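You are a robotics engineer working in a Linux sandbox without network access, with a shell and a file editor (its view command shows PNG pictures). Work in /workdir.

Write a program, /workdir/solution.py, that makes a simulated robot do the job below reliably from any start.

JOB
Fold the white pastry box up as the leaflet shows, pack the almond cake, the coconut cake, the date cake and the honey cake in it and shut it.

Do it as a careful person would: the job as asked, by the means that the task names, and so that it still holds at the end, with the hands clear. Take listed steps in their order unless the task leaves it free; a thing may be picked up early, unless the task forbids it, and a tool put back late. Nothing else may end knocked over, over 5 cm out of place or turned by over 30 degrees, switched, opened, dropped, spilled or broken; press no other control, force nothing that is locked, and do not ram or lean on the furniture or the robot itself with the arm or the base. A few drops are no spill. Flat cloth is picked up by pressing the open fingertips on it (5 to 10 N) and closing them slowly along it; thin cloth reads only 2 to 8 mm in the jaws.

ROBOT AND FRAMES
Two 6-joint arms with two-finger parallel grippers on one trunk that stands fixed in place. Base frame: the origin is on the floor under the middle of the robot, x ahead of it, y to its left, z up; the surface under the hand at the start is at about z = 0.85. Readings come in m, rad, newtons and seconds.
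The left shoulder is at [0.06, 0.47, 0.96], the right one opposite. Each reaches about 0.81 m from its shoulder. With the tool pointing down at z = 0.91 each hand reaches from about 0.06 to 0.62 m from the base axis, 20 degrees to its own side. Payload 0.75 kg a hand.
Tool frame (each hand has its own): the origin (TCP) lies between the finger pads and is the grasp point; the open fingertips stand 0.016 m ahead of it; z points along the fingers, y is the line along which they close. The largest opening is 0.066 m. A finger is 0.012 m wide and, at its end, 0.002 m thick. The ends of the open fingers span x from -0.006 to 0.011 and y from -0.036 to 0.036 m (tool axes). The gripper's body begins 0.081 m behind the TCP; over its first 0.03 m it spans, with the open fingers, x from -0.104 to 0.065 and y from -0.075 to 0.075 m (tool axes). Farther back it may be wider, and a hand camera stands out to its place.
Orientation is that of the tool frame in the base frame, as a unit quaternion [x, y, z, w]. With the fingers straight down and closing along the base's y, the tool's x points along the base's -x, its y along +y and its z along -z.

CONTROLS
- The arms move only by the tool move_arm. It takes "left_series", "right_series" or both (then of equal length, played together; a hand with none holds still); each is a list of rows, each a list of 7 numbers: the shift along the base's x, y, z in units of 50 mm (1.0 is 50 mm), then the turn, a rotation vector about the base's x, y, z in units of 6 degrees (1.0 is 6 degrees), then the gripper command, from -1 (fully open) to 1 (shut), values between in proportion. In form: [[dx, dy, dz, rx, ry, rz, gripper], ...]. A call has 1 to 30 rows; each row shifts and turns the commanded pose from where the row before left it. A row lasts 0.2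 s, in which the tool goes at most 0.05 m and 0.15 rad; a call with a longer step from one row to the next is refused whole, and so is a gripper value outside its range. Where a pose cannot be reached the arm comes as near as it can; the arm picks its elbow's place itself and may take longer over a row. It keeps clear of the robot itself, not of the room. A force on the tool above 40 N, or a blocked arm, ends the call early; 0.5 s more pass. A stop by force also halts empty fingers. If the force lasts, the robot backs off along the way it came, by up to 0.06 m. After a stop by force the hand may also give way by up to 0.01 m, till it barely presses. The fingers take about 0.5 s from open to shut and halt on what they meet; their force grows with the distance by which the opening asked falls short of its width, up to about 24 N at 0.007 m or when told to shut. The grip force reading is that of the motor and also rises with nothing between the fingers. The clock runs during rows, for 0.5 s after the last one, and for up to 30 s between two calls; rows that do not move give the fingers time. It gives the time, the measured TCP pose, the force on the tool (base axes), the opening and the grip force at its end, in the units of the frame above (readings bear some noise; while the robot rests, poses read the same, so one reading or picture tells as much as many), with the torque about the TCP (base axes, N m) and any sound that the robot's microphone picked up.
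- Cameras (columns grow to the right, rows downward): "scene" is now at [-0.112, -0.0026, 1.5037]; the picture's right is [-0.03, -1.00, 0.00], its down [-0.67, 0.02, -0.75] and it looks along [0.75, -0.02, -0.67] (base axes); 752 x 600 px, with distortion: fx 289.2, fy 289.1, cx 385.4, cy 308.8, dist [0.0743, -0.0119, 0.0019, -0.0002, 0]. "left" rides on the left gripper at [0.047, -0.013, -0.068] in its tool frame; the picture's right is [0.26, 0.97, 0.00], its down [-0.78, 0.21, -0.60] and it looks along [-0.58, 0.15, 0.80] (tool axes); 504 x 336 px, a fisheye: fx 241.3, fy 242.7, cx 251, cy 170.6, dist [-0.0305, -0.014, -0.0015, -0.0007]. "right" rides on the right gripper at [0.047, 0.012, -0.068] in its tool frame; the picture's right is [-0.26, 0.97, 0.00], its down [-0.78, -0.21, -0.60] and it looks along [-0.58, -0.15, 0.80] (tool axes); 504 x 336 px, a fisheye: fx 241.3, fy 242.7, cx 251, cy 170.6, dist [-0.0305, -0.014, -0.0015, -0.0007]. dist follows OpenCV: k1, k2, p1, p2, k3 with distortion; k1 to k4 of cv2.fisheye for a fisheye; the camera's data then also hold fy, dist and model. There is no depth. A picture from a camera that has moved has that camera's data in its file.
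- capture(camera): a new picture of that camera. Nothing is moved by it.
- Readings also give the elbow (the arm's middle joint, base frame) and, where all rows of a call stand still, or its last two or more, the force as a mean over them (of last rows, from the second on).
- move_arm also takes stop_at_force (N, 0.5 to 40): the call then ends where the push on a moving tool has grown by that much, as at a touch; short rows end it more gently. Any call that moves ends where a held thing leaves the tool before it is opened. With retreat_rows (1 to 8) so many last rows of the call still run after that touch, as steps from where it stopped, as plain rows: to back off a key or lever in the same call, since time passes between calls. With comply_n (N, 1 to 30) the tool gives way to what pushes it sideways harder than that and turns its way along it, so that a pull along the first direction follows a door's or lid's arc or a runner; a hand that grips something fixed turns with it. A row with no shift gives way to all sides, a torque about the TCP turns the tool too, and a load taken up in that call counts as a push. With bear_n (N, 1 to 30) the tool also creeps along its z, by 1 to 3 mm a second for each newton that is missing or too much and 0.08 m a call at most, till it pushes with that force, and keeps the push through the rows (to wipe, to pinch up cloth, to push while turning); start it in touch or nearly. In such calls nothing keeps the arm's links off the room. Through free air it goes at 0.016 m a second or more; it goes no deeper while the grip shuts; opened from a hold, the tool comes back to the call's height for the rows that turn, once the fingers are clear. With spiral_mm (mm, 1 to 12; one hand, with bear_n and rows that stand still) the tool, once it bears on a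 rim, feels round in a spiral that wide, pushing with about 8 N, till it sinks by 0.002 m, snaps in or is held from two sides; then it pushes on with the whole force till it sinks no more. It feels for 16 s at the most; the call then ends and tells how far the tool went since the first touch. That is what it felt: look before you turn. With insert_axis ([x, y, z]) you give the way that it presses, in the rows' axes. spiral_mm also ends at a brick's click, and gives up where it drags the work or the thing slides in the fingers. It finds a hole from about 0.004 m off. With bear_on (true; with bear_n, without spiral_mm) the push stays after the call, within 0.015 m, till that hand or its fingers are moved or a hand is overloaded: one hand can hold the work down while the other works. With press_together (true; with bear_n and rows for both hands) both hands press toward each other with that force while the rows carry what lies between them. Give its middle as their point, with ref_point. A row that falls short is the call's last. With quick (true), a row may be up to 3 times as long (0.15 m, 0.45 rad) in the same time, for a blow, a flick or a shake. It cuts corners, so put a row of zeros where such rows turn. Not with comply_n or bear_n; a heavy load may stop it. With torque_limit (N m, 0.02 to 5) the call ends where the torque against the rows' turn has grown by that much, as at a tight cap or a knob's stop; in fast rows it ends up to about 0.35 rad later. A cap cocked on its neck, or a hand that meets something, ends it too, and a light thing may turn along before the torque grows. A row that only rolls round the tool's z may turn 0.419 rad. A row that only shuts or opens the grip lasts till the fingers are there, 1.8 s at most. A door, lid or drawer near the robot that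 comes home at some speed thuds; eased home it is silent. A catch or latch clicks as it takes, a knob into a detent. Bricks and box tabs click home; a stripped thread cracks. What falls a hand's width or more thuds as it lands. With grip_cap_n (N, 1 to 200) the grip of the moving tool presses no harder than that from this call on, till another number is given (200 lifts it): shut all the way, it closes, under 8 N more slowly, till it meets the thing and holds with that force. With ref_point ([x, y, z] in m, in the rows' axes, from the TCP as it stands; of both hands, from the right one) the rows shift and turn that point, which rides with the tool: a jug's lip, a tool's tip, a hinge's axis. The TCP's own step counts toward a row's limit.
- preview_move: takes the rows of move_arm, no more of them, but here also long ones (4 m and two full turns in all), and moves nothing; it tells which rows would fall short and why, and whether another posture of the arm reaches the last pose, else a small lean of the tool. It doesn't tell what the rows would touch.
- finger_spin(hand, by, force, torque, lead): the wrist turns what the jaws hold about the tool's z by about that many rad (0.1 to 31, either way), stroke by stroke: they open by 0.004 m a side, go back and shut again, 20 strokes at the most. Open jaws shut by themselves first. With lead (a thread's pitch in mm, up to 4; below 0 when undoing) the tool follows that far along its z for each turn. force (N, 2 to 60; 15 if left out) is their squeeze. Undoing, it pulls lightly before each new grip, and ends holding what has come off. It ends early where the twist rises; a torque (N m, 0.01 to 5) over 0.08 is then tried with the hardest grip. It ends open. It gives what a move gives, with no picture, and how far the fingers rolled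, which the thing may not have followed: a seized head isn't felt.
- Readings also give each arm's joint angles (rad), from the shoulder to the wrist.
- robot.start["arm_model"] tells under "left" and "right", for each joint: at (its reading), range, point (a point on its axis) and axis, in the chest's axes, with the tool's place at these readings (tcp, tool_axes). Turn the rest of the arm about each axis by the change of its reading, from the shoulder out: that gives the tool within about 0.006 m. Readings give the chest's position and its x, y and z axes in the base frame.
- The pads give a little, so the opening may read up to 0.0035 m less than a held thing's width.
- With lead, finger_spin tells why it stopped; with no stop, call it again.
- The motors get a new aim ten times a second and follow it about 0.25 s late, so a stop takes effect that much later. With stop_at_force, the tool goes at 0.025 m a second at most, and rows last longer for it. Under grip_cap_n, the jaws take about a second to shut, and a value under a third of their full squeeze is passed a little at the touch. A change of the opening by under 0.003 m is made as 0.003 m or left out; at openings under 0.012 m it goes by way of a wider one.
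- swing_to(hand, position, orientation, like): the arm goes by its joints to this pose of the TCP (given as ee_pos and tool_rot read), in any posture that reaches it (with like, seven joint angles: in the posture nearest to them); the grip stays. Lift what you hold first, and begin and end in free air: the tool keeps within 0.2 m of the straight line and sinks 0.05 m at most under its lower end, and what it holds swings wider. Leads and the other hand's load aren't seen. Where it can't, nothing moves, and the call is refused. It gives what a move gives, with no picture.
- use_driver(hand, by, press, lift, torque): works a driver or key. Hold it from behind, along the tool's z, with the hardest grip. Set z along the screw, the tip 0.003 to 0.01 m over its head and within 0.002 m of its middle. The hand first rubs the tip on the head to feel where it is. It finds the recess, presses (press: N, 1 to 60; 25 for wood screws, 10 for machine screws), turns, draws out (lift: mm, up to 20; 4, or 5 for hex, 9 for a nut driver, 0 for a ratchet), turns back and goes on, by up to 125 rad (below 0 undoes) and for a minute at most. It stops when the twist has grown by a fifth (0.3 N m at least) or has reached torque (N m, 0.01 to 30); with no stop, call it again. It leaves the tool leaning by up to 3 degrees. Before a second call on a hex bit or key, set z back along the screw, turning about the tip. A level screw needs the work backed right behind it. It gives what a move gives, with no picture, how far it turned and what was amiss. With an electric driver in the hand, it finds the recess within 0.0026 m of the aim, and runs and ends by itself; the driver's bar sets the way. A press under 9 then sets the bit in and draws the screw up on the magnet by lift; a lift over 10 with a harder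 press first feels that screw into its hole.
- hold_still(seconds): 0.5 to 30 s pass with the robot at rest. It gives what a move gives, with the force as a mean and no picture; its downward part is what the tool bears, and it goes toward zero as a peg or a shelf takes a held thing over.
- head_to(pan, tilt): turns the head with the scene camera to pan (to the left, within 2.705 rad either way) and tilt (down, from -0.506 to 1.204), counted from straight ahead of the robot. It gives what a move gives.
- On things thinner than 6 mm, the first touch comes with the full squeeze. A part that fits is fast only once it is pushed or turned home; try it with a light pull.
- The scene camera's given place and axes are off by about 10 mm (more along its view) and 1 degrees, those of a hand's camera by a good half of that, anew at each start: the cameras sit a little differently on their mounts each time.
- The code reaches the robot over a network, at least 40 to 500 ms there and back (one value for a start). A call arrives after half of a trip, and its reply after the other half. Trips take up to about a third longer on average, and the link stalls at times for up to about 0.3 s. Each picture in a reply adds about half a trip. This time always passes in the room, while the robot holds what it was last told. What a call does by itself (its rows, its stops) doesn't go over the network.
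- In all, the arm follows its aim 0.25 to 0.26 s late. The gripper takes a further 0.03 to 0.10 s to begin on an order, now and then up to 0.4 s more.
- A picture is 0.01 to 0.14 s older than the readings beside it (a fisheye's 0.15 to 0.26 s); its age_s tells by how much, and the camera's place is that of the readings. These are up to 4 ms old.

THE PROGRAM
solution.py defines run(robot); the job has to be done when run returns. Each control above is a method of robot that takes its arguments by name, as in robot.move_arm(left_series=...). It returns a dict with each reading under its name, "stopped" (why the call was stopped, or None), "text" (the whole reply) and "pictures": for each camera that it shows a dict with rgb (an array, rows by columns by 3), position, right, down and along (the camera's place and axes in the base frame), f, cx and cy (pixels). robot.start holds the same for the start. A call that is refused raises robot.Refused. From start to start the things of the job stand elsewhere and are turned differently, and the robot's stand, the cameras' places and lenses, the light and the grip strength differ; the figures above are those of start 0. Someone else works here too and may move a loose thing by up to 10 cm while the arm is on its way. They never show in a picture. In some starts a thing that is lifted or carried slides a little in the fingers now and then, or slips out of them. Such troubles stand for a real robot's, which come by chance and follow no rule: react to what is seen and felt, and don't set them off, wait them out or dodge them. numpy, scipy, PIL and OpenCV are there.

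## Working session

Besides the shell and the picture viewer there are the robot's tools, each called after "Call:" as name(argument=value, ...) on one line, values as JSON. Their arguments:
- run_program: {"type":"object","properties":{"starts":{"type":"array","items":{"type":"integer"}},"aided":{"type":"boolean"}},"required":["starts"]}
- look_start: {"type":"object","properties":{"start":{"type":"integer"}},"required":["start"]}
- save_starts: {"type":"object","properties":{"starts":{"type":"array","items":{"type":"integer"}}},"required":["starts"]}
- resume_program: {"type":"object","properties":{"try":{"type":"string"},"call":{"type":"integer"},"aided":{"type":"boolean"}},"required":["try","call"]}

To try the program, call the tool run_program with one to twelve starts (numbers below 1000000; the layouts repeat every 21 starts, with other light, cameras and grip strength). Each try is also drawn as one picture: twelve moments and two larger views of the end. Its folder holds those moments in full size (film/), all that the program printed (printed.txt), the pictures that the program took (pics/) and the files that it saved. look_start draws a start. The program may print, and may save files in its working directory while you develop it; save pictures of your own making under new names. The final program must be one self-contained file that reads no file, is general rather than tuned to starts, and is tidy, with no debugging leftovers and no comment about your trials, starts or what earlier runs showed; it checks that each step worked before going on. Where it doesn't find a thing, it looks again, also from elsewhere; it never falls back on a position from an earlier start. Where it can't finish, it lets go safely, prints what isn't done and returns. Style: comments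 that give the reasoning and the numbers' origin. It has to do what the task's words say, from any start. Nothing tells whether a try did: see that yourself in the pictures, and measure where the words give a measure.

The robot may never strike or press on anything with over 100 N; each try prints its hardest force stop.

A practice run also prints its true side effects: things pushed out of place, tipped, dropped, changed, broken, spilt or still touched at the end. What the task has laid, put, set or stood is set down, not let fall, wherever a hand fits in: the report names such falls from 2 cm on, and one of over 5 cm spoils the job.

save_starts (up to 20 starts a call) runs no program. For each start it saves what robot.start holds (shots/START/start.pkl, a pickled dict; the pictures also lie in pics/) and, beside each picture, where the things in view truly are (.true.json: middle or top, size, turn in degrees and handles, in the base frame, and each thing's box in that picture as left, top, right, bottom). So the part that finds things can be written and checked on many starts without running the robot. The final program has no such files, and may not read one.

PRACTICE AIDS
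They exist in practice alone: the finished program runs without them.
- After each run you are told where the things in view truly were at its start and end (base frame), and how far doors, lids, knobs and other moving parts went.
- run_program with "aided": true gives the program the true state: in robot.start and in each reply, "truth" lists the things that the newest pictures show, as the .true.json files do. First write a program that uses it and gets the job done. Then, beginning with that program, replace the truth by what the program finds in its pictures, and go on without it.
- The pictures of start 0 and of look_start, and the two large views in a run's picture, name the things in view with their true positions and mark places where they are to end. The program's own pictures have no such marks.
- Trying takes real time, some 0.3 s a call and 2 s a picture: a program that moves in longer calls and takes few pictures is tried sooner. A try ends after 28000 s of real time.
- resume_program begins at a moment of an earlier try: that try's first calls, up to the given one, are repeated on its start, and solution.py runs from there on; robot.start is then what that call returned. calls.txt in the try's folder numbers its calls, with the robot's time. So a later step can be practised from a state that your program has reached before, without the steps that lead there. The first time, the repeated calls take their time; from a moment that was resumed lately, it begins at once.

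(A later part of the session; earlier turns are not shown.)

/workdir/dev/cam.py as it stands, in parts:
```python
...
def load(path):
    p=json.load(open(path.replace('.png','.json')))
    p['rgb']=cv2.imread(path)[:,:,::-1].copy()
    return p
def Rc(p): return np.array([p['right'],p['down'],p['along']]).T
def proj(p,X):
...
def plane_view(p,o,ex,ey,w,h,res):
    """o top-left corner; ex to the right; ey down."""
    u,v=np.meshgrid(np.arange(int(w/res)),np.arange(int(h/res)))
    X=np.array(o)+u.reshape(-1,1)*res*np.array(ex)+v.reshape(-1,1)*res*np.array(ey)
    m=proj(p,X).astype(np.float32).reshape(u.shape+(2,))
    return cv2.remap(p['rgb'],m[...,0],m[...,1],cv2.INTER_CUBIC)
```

View /workdir/v/a.png

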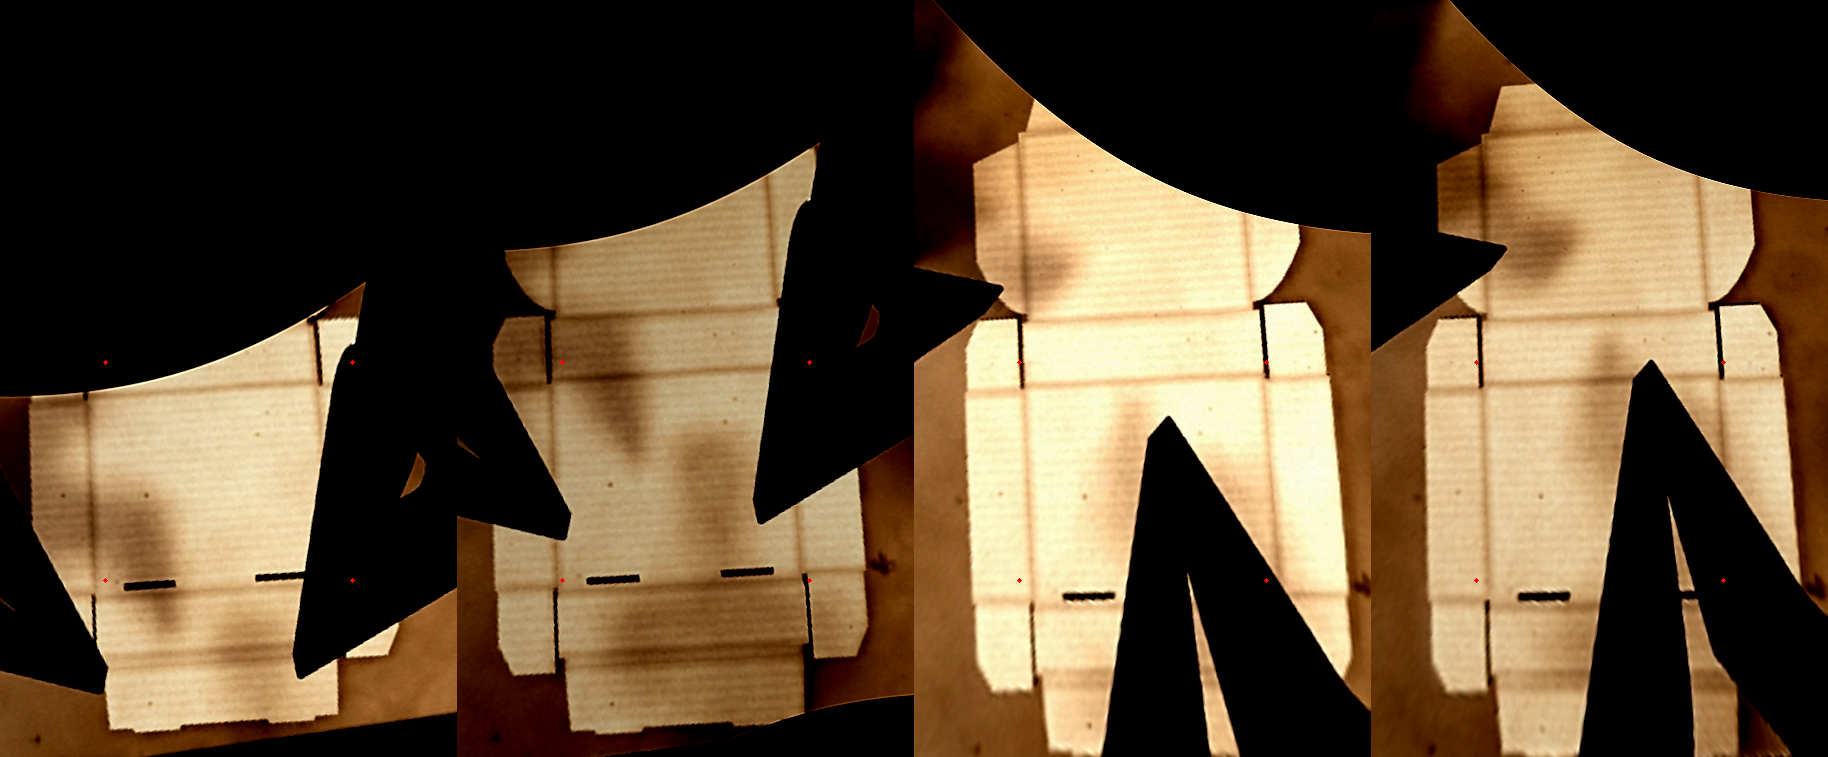

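```bash
cd /workdir; cat > dev/rect2.py <<'E'
import sys; sys.path.insert(0,'/workdir/dev')
from cam import *
from scipy.optimize import least_squares
from scipy.spatial.transform import Rotation as Rot
from scipy.ndimage import map_coordinates, gaussian_filter1d
np.set_printoptions(precision=4,suppress=True,linewidth=200)
a=np.radians(-94.0+0.08); U=np.array([np.cos(a),np.sin(a),0]); V=np.array([-np.sin(a),np.cos(a),0]); C=np.array([0.41,0.189,0.853])
def W(uv): uv=np.atleast_2d(uv); return C+uv[:,:1]*U+uv[:,1:2]*V
def moved(p,x):
    q=dict(p); R=Rot.from_rotvec(x[3:]).as_matrix()@Rc(p); q['position']=np.array(p['position'])+x[:3]; q['right'],q['down'],q['along']=R.T; return q
man={'003':(0,[(88,392,-.0865,.0765),(321,383,.0865,.0765),(94,594,-.0865,-.0765),(101,659,-.0865,-.125),(150,585,-.047,-.0705)]),
'010':(457,[(550,382,-.0865,.0765),(555,589,-.0865,-.0765),(805,573,.0865,-.0765),(810,650,.0865,-.125),(553,316,-.0845,.122),(780,304,.0845,.122)]),
'020':(914,[(1023,388,-.0865,.0765),(1267,377,.0865,.0765),(1032,604,-.0865,-.0765),(1022,321,-.0865,.122),(1262,308,.0865,.122),(1089,596,-.047,-.0705)]),
'027':(1371,[(1482,388,-.0865,.0765),(1721,377,.0865,.0765),(1487,602,-.0865,-.0765),(1480,320,-.0865,.122),(1717,310,.0865,.122),(1544,597,-.047,-.0705)])}
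lines=[((-.0865,-.07),(-.0865,.07)),((.0865,-.07),(.0865,.07)),((-.08,.0765),(.08,.0765)),((-.025,-.0765),(.025,-.0765)),((-.075,.122),(.075,.122)),((-.075,-.125),(.075,-.125)),
((-.125,.0731),(-.092,.0731)),((.125,.0731),(.092,.0731)),((-.125,-.0731),(-.092,-.0731)),((.125,-.0731),(.092,-.0731)),((.0826,.14),(.0826,.24)),((-.0826,.14),(-.0826,.24))]
def refine(p,x,rng=5):
    g=p['rgb'].astype(float).mean(2)
    for it in range(4):
        q=moved(p,x); P=[];N=[];T=[]
        for A,B in lines:
            A=np.array(A);B=np.array(B); n=int(np.linalg.norm(B-A)/0.006)
            for t in np.linspace(0,1,n):
                m=A+(B-A)*t; d=(B-A)/np.linalg.norm(B-A)
                uv=proj(q,W([m,m+d*0.001])); tt=uv[1]-uv[0]; tt/=np.linalg.norm(tt); nn=np.array([-tt[1],tt[0]])
                s=np.arange(-rng-4,rng+4.01,0.25); pts=uv[0]+s[:,None,None]*nn+np.arange(-3,4)[None,:,None]*tt
                if pts.min()<0 or pts[...,0].max()>503 or pts[...,1].max()>335: continue
                pr=map_coordinates(g,[pts[...,1],pts[...,0]],order=1).mean(1)
                if pr.min()<130: continue
                r=gaussian_filter1d(pr,7,order=2,mode='nearest')[16:-16]; k=r.argmax()
                P.append(m);N.append(nn);T.append(uv[0]+s[16+k]*nn)
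        P,N,T=map(np.array,(P,N,T))
        r=least_squares(lambda x:((proj(moved(p,x),W(P))-T)*N).sum(1),x,loss='cauchy',f_scale=0.5,x_scale=0.01); x=r.x
    print(len(P),np.median(abs(r.fun)))
    return x
if __name__=='__main__':
  out=[]
  for f,(ox,m) in man.items():
    p=load(f'runs/004_start0/pics/{f}_left.png'); m=np.array(m)
    uv=proj(p,W(np.c_[(m[:,0]-ox)*0.0007-0.16,0.33-m[:,1]*0.0007]))
    x=least_squares(lambda x:np.r_[(proj(moved(p,x),W(m[:,2:]))-uv).ravel(),x[:3]/0.01,x[3:]/0.05],np.zeros(6)).x
    x=refine(p,x)
    print(f,x[:3]*1000,np.degrees(x[3:]),'cam',x[:3]@Rc(p)*1000,np.degrees(x[3:]@Rc(p)))
    p=moved(p,x); res=0.0004
    v1=0.33 if f in('020','027') else 0.14; 
    im=plane_view(p,C-0.15*U+v1*V,U,-V,0.30,0.32,res)[:,:,::-1].astype(np.float32)
    im=np.clip((im-120)*1.9,0,255).astype(np.uint8).copy()
    def px(u,v): return (int(round((u+0.15)/res)),int(round((v1-v)/res)))
    for u in np.arange(-.14,.141,.01):
        for v in np.arange(-.18,.33,.01): 
            big=abs(round(u*100))%5==0 and abs(round(v*100))%5==0
            cv2.circle(im,px(u,v),2 if big else 0,(255,0,0),-1)
    out.append(im)
  cv2.imwrite('v/a.png',np.hstack(out[:2])); cv2.imwrite('v/b.png',np.hstack(out[2:]))
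E
python3 dev/rect2.py
```

```text
73 0.20519450424138036
003 [-15.1476  -7.6234   8.7461] [-0.3318 -3.4298 -4.0089] cam [ -2.7912 -15.9558 -10.0842] [-3.7858 -1.2812  3.4604]
131 0.27788608964188355
010 [-9.4479 -8.1583  5.3924] [-0.0951 -2.9284 -3.268 ] cam [ -4.9396 -10.8169  -6.5936] [-3.2796 -0.8627  2.7862]
145 0.24468740295201472
020 [  2.8393 -16.2301  10.6001] [ 1.9236 -2.8464 -3.7181] cam [ 12.0833  -2.4999 -15.2164] [ 1.8213 -4.516   1.3828]
131 0.22968751025664189
027 [  3.9803 -17.5323  13.5888] [ 1.8853 -3.1492 -3.4251] cam [ 12.483   -2.4395 -18.6043] [ 2.085  -4.4295  1.1108]
```

View /workdir/v/a.png

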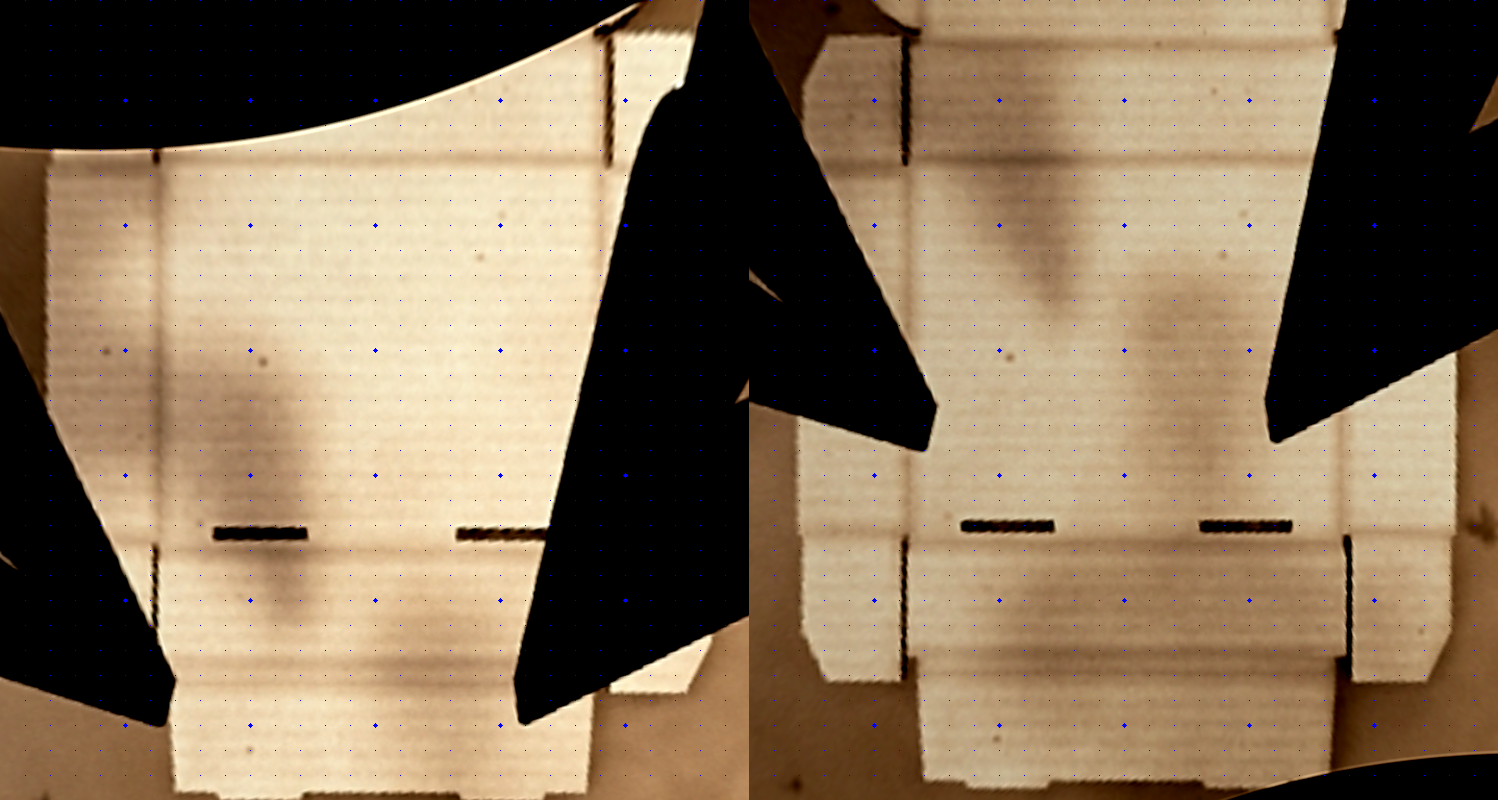

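View /workdir/v/b.png

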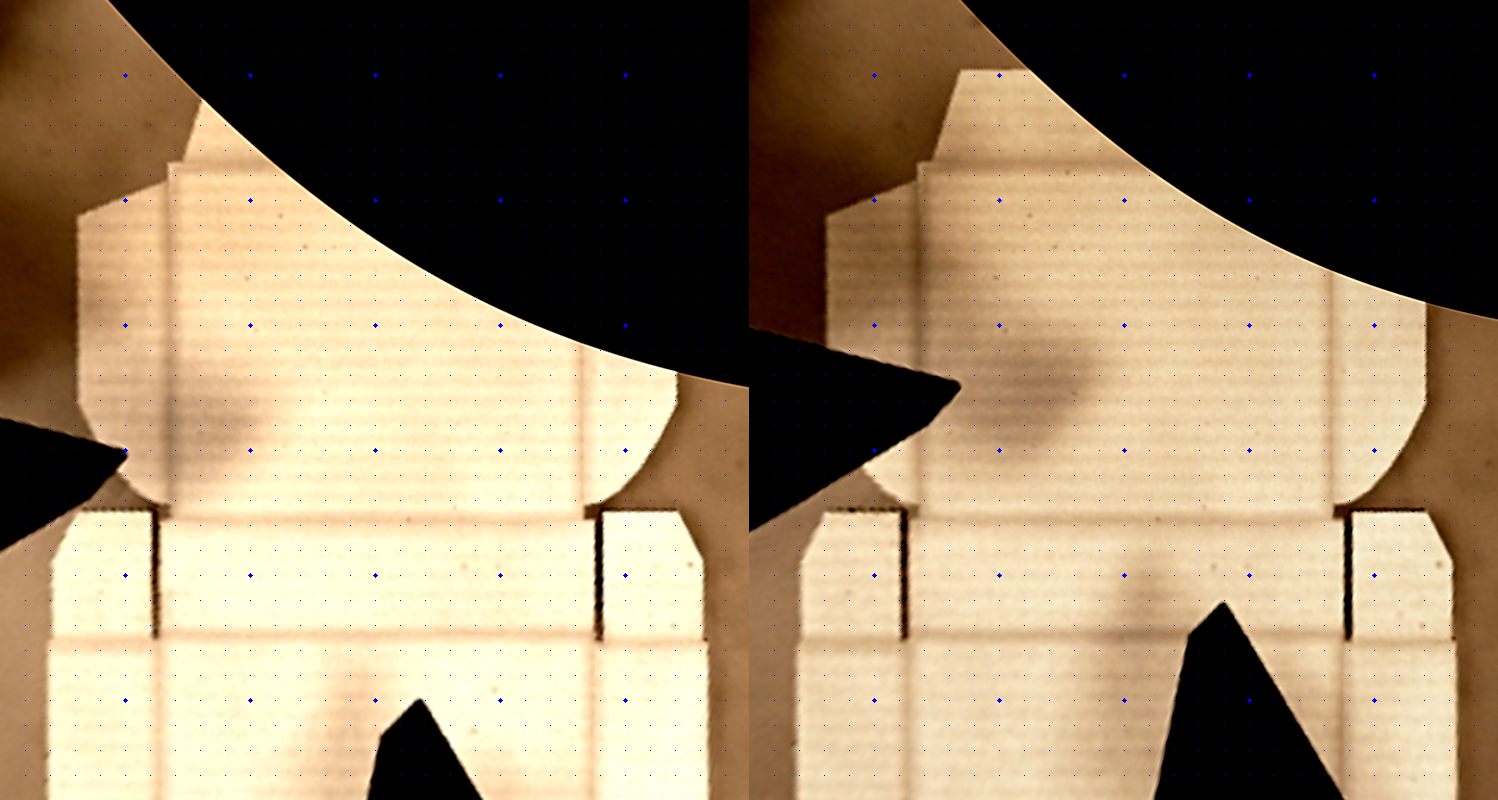

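```bash
cd /workdir; cat > dev/tips.py <<'E'
import sys,pickle; sys.path.insert(0,'/workdir/dev')
from cam import *
from scipy.spatial.transform import Rotation as Rot
np.set_printoptions(precision=4,suppress=True,linewidth=200)
rows=[]
for h in ('left','right'):
  out=[]
  for s in range(8):
    d=pickle.load(open(f'shots/{s}/start.pkl','rb')); p=d['pictures'][h]
    R=Rot.from_quat(d[h+'_tool_rot']).as_matrix(); t=np.array(d[h+'_ee_pos'])
    if s<3: print(h,(p['position']-t)@R,(R.T@Rc(p)).T.ravel(),p['f'],p['cx'],p['cy'],p['dist'])
    im=cv2.resize(p['rgb'][100:220,150:360,::-1],None,fx=2,fy=2,interpolation=cv2.INTER_CUBIC).copy()
    for x in (-0.006,0.011):
        for y in (-.033,.033,-.036,.036):
            uv=proj(p,t+R@[x,y,0.016])[0]; cv2.circle(im,(int((uv[0]-150)*2),int((uv[1]-100)*2)),1,(0,255,0),-1)
    out.append(im)
  rows+= [np.hstack(out[:4]),np.hstack(out[4:])]
cv2.imwrite('v/a.png',np.vstack(rows))
d=pickle.load(open('shots/0/start.pkl','rb'))
for h in ('left','right'):
    m=d['arm_model'][h]; P=np.array(m['point']); print(np.linalg.norm(np.diff(np.vstack([P,m['tcp']]),axis=0),axis=1))
E
python3 dev/tips.py
```

```text
left [ 0.0485 -0.0118 -0.068 ] [ 0.2574  0.9663 -0.0005 -0.776   0.2063 -0.596  -0.5758  0.1538  0.8029] 241.3 251.0 170.6 [-0.0305 -0.014  -0.0015 -0.0007]
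left [ 0.0485 -0.0118 -0.068 ] [ 0.2577  0.9662 -0.0004 -0.7752  0.2066 -0.597  -0.5768  0.1541  0.8022] 241.3 251.0 170.6 [-0.0305 -0.014  -0.0015 -0.0007]
left [ 0.0483 -0.0138 -0.0677] [ 0.2562  0.9667  0.001  -0.7766  0.2065 -0.5952 -0.5756  0.1517  0.8036] 241.3 251.0 170.6 [-0.0305 -0.014  -0.0015 -0.0007]
right [ 0.0471  0.0125 -0.0689] [-0.2555  0.9668 -0.0007 -0.7763 -0.2056 -0.5959 -0.5762 -0.1517  0.8031] 241.3 251.0 170.6 [-0.0305 -0.014  -0.0015 -0.0007]
right [ 0.0459  0.0121 -0.0675] [-0.2552  0.9669  0.0005 -0.7754 -0.2042 -0.5976 -0.5777 -0.1529  0.8017] 241.3 251.0 170.6 [-0.0305 -0.014  -0.0015 -0.0007]
right [ 0.0477  0.013  -0.0689] [-0.256   0.9667  0.0014 -0.7763 -0.2047 -0.5964 -0.5762 -0.1538  0.8028] 241.3 251.0 170.6 [-0.0305 -0.014  -0.0015 -0.0007]
[0.048  0.     0.3058 0.2001 0.1    0.1047 0.095 ]
[0.0481 0.     0.3059 0.2    0.1    0.1047 0.095 ]
```

View /workdir/v/a.png

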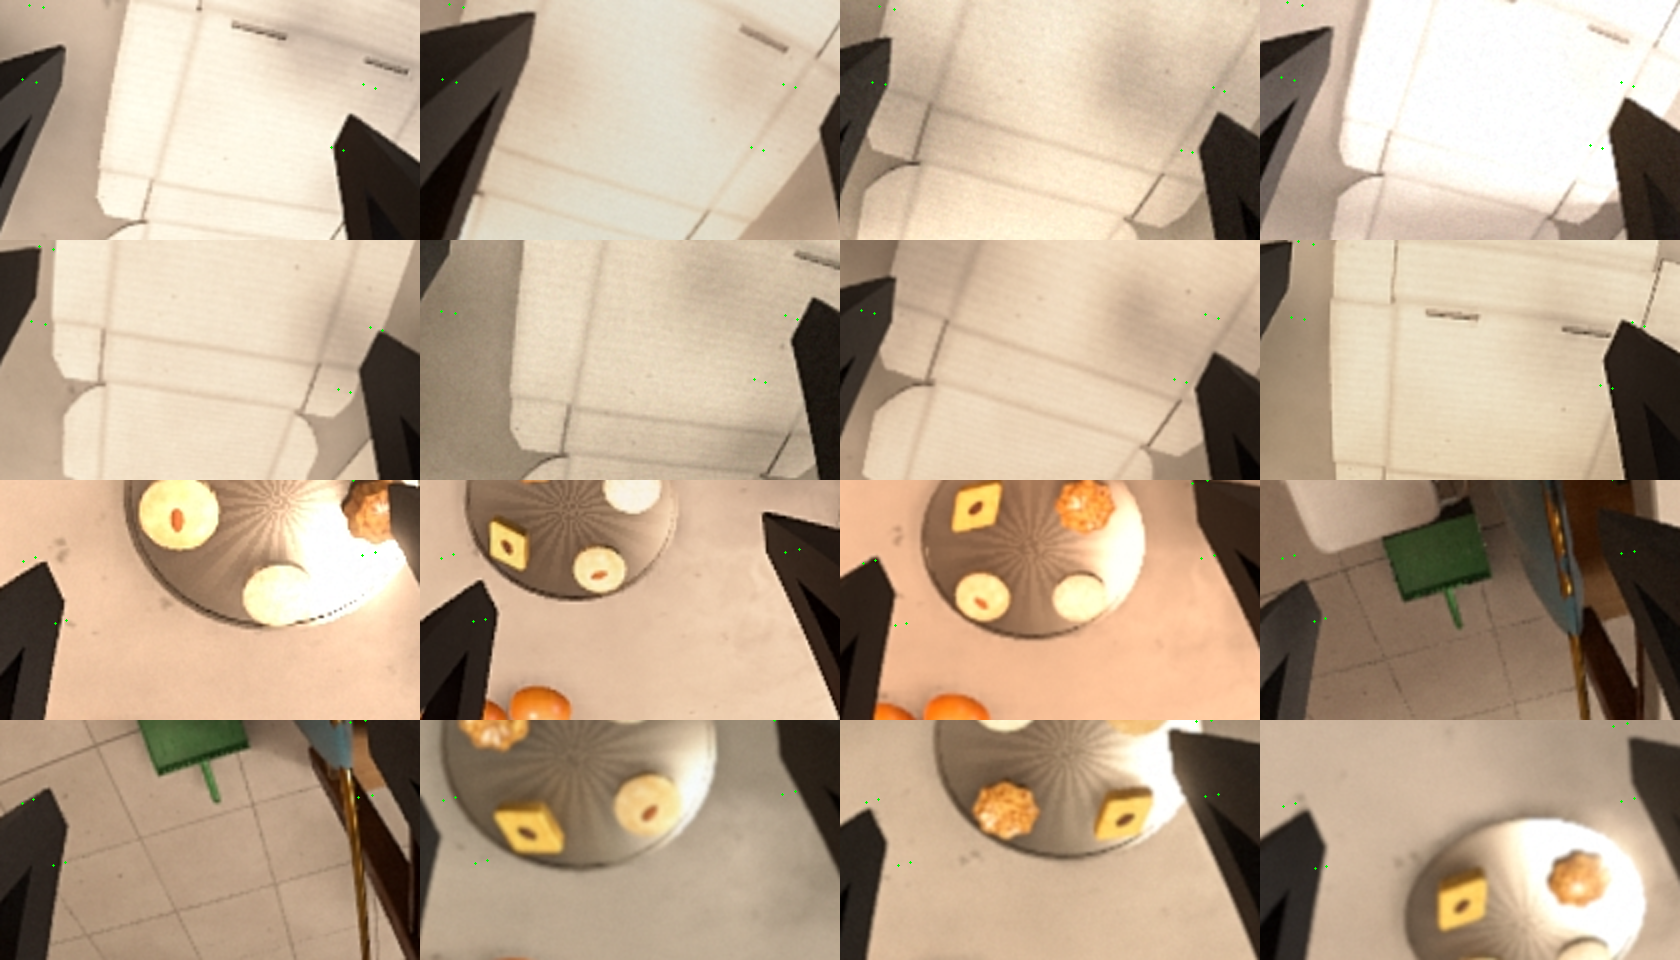

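```bash
cd /workdir; cat > dev/p1_geom.py <<'E'
import numpy as np
import cv2
from scipy.ndimage import gaussian_filter1d, map_coordinates
from scipy.spatial.transform import Rotation

DEG = np.pi / 180
X, Y, Z = np.eye(3)
HANDS = ("left", "right")
TABLE = 0.85


# ---------------------------------------------------------------- rigid motions

def unit(v):
    v = np.asarray(v, float)
    return v / np.linalg.norm(v, axis=-1, keepdims=True)


def turn(rotvec):
    return cv2.Rodrigues(np.asarray(rotvec, float))[0]


def rotvec(R):
    return Rotation.from_matrix(R).as_rotvec()


def pose(R=np.eye(3), p=(0, 0, 0)):
    T = np.eye(4)
    T[:3, :3], T[:3, 3] = R, p
    return T


def inverse(T):
    return pose(T[:3, :3].T, -T[:3, :3].T @ T[:3, 3])


def apply(T, points):
    return np.asarray(points, float) @ T[:3, :3].T + T[:3, 3]


def about(point, axis, angle):
    R = turn(np.asarray(axis, float) * angle)
    return pose(R, point - R @ point)


def nudge(six):
    return pose(turn(six[3:6]), six[:3])


def blend(A, B, t):
    R = turn(t * rotvec(B[:3, :3] @ A[:3, :3].T)) @ A[:3, :3]
    return pose(R, (1 - t) * A[:3, 3] + t * B[:3, 3])


def wrap(a):
    return (a + np.pi) % (2 * np.pi) - np.pi


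# ---------------------------------------------------------------- the arm's joints

class Chain:
    """The six joints of one arm, from robot.start["arm_model"] (its third entry is a dummy)."""

    def __init__(self, model, chest):
        real = [0, 1, 3, 4, 5, 6]
        self.at = np.array(model["at"])[real]
        self.range = np.array(model["range"])[real]
        self.point = np.array(model["point"])[real] + chest
        self.axis = unit(np.array(model["axis"])[real])
        axes = Rotation.from_matrix(np.array(model["tool_axes"]).T).as_matrix()
        self.tool = pose(axes, np.array(model["tcp"]) + chest)

    def forward(self, q):
        """The tool's pose, and its shift and turn for each joint's radian."""
        T, points, axes = np.eye(4), [], []
        for point, axis, angle in zip(self.point, self.axis, q - self.at):
            points.append(apply(T, point))
            axes.append(T[:3, :3] @ axis)
            T = T @ about(point, axis, angle)
        T = T @ self.tool
        return T, np.vstack([np.cross(axes, T[:3, 3] - np.array(points)).T, np.array(axes).T])

    def solve(self, T, q):
        """Joint angles near q for the pose T, and the distance that is left (m)."""
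        for _ in range(40):
            now, J = self.forward(q)
            miss = np.r_[T[:3, 3] - now[:3, 3], 0.2 * rotvec(T[:3, :3] @ now[:3, :3].T)]
            if np.linalg.norm(miss) < 2e-5:
                break
            J[3:] *= 0.2
            step = np.linalg.solve(J.T @ J + 1e-5 * np.eye(6), J.T @ miss)
            q = np.clip(q + step * min(1, 0.4 / np.abs(step).max()), *self.range.T)
        return q, np.linalg.norm(miss)


# ---------------------------------------------------------------- cameras

def given_pose(pic):
    R = Rotation.from_matrix(np.array([pic["right"], pic["down"], pic["along"]]).T).as_matrix()
    return pose(R, pic["position"])


def project(pic, camera, points):
    """Pixels of base-frame points, for a camera that stands at the pose `camera`."""
    x, y, z = apply(inverse(camera), np.atleast_2d(points)).T
    k = pic["dist"]
    if pic["model"] == "fisheye":
        r = np.hypot(x, y) + 1e-12
        a = np.minimum(np.arctan2(r, z), 1.6)
        scale = a * (1 + k[0] * a**2 + k[1] * a**4 + k[2] * a**6 + k[3] * a**8) / r
        x, y = x * scale, y * scale
    else:
        x, y = x / np.maximum(z, 1e-3), y / np.maximum(z, 1e-3)
        r2 = x * x + y * y
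        capped = np.minimum(r2, 4.0)
        scale = 1 + k[0] * capped + k[1] * capped**2 + k[4] * capped**3
        x, y = (x * scale + 2 * k[2] * x * y + k[3] * (r2 + 2 * x * x),
                y * scale + k[2] * (r2 + 2 * y * y) + 2 * k[3] * x * y)
    return np.c_[pic["f"] * x + pic["cx"], pic["fy"] * y + pic["cy"]]


def rays(pic, camera, pixels):
    K = np.array([[pic["f"], 0, pic["cx"]], [0, pic["fy"], pic["cy"]], [0, 0, 1.0]])
    undo = cv2.fisheye.undistortPoints if pic["model"] == "fisheye" else cv2.undistortPoints
    flat = undo(np.asarray(pixels, float).reshape(-1, 1, 2), K, np.array(pic["dist"], float))[:, 0]
    return unit(np.c_[flat, np.ones(len(flat))] @ camera[:3, :3].T)


def plan_view(pic, camera, frame, us, vs, image=None):
    """The picture as it lies on the x-y plane of `frame`: columns at us, rows at vs."""
    u, v = np.meshgrid(us, vs)
    px = project(pic, camera, apply(frame, np.c_[u.ravel(), v.ravel(), np.zeros(u.size)]))
    px = px.astype(np.float32).reshape(u.shape + (2,))
    return cv2.remap(pic["rgb"] if image is None else image, px[..., 0], px[..., 1], cv2.INTER_LINEAR)
E
cat > dev/errfit.py <<'E'
import sys,pickle; sys.path.insert(0,'/workdir/dev')
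from p1_geom import *
import cam, rect2
from scipy.optimize import least_squares
np.set_printoptions(precision=2,suppress=True,linewidth=200)
d=pickle.load(open('shots/0/start.pkl','rb'))
ch=Chain(d['arm_model']['left'],np.array([0,0,0.96]))
q=np.array(d['left_joint angles'])[[0,1,3,4,5,6]]
T0=pose(Rotation.from_quat(d['left_tool_rot']).as_matrix(),d['left_ee_pos'])
M=inverse(T0)@given_pose(d['pictures']['left'])
print(ch.forward(q)[0][:3,3]*1000-T0[:3,3]*1000)
fs=[f'runs/004_start0/pics/{f}_left.png' for f in ['003','010','020','027','006','008','013','015','017','022','024','038']]+[f'runs/003_start0/pics/{f}_left.png' for f in ['000','003','006']]
data=[]
def model(x,q): return ch.forward(q+x[:6])[0]@M@nudge(x[6:])
def res(x):
    r=[x[:6]/0.03,x[6:9]/0.006,x[9:]/0.01]
    for q,T in data:
        m=model(x,q); r+= [(m[:3,3]-T[:3,3])/0.002,rotvec(m[:3,:3]@T[:3,:3].T)/0.007]
    return np.concatenate(r)
x=np.zeros(12); init=[[-15.1,-7.6,8.7,-.33,-3.43,-4],[-9.4,-8.2,5.4,-.1,-2.9,-3.3],[2.8,-16.2,10.6,1.9,-2.85,-3.7],[4,-17.5,13.6,1.9,-3.15,-3.4]]
for i,f in enumerate(fs):
    p=cam.load(f); G=given_pose(p); qq,e=ch.solve(G@inverse(M),q+np.array([0,0,0,0,0,-0 if i<2 or i in(4,5) or i>11 else 1.5]))
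    if i<4: x0=np.r_[np.array(init[i][:3])/1000,np.radians(init[i][3:])]
    else: m=model(x,qq); x0=np.r_[m[:3,3]-G[:3,3],rotvec(m[:3,:3]@G[:3,:3].T)]
    y=rect2.refine(p,x0,6); y=rect2.refine(p,y,3)
    data.append((qq,pose(turn(y[3:])@G[:3,:3],G[:3,3]+y[:3]))); print(f[-26:],qq,round(e,4),y[:3]*1000,y[3:]/DEG)
    x=least_squares(res,x,loss='soft_l1').x
print(x[:6]/DEG,x[6:9]*1000,x[9:]/DEG)
for q,T in data:
    m=model(x,q); tc=ch.forward(q+x[:6])[0]; tt=T@inverse(M@nudge(x[6:])); print((m[:3,3]-T[:3,3])*1000,rotvec(m[:3,:3]@T[:3,:3].T)/DEG,(tc-tt)[:3,3]*1000,(tt-ch.forward(q)[0])[:3,3]*1000)
E
python3 dev/errfit.py | grep -v '^[0-9]* 0\.'
```

```text
[-0.5  -0.06 -0.25]
4_start0/pics/003_left.png [0.67 0.29 1.55 0.37 1.77 0.66] 0.0 [-12.65 -10.53  11.4 ] [ 0.06 -2.76 -3.8 ]
4_start0/pics/010_left.png [0.55 0.66 0.96 0.36 2.03 0.64] 0.0 [-9.38 -8.31  5.36] [-0.06 -2.91 -3.29]
4_start0/pics/020_left.png [ 0.55  0.74  0.66 -0.07  1.67  2.91] 0.0 [  2.73 -16.31  10.65] [ 1.94 -2.87 -3.72]
4_start0/pics/027_left.png [ 0.56  0.94  0.37 -0.08  1.75  2.92] 0.0 [  3.96 -17.54  13.64] [ 1.88 -3.16 -3.43]
4_start0/pics/006_left.png [0.53 0.29 1.76 0.31 1.64 0.48] 0.0 [-4.44 -1.49 -6.06] [-0.42 -2.49 -4.46]
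4_start0/pics/008_left.png [0.76 0.47 1.46 0.41 1.67 0.71] 0.0 [ 6.19 -7.33 -4.48] [-0.89  1.32 -4.32]
4_start0/pics/013_left.png [ 0.67  0.28  1.41 -0.02  1.48  2.25] 0.0 [ -1.61 -28.77   1.02] [ 3.85 -2.65 -4.14]
4_start0/pics/015_left.png [ 0.68  0.27  1.41 -0.02  1.5   3.05] 0.0 [22.28 -9.35  7.15] [-0.38  0.92 -3.33]
4_start0/pics/017_left.png [ 0.67  0.28  1.42 -0.08  1.38  3.05] 0.0 [  2.13 -15.25  10.94] [ 1.17 -3.12 -4.58]
4_start0/pics/022_left.png [ 0.47  0.44  1.34 -0.06  1.3   2.86] 0.0 [  3.05 -16.     9.7 ] [ 1.98 -2.62 -4.67]
4_start0/pics/024_left.png [ 0.69  0.68  0.91 -0.07  1.5   3.05] 0.0004 [  4.09 -15.32  12.29] [ 0.97 -2.73 -4.05]
4_start0/pics/038_left.png [ 1.22  0.58  0.88 -0.2   2.13  1.95] 0.0 [-19.37 -17.74   3.64] [-0.72 -2.09 -4.13]
3_start0/pics/000_left.png [ 1.05  0.24  1.27 -0.    1.65  1.05] 0.0 [-15.39  -8.17   2.94] [ 0.31 -3.72 -4.  ]
3_start0/pics/003_left.png [0.87 0.04 1.72 0.   1.38 0.86] 0.0 [-14.88  -6.99   2.63] [ 1.   -3.74 -4.56]
3_start0/pics/006_left.png [0.66 0.33 1.33 0.01 1.49 0.66] 0.0 [-13.99  -8.33   3.18] [ 1.95 -3.45 -4.24]
[ 1.73 -0.24  0.39 -2.76 -1.82 -2.11] [ -2.74  -3.95 -11.65] [-0.08 -0.05  0.19]
[ 2.75  3.55 -6.68] [-0.01 -0.28 -0.04] [ 3.22  3.52 -6.63] [-3.7  -5.7   0.85]
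[-0.6  -3.39 -0.04] [0.37 0.04 0.07] [-0.68 -2.77  0.06] [-0.51 -3.43 -5.31]
[ 1.72 -0.52  0.02] [-0.24  0.2   0.  ] [ 1.43 -0.86  0.02] [-0.6  -8.25  1.65]
[ 0.14  0.17 -2.65] [-0.22  0.48 -0.03] [-0.52 -0.12 -2.45] [ 0.95 -9.86  4.32]
[-4.22 -4.35 11.25] [ 0.66 -0.32 -0.03] [-3.69 -3.26 11.49] [  4.05   2.71 -16.9 ]
[-17.52   0.35   9.3 ] [ 0.49 -4.45  0.34] [-10.27   1.2    9.95] [  8.43  -3.73 -15.75]
[ 0.14 11.24  5.36] [-2.69 -0.09 -0.35] [0.64 7.96 2.35] [  0.82 -13.84  -2.2 ]
[-16.68  -4.41   1.63] [ 1.31 -3.77 -1.08] [-11.2   -1.77  -0.95] [12.72 -4.    1.02]
[ 2.03  0.7  -0.41] [0.14 0.29 0.05] [ 1.59  0.86 -0.12] [-0.3  -7.6   1.34]
[ 2.29 -0.24  0.23] [-0.16  0.12 -0.06] [ 2.16 -0.42  0.21] [-0.17 -7.1   1.01]
[-1.45 -1.34 -1.44] [ 0.31 -0.15 -0.29] [-1.07 -0.71 -1.35] [ 0.72 -8.25  2.9 ]
[ 7.95  1.42 -3.08] [ 0.32 -0.01  0.3 ] [ 7.55  1.83 -2.63] [-9.64 -8.29  2.25]
[0.69 1.   0.72] [-0.29  0.49  0.09] [0.06 0.73 0.11] [-0.59 -6.53 -0.15]
[2.2  1.09 0.78] [-0.4   0.56 -0.02] [1.51 0.57 0.07] [ 0.04 -5.19 -0.28]
[ 1.1  -0.29  0.56] [-0.7   0.41 -0.07] [ 0.6  -1.24 -0.07] [ 0.5  -4.94  0.15]
```

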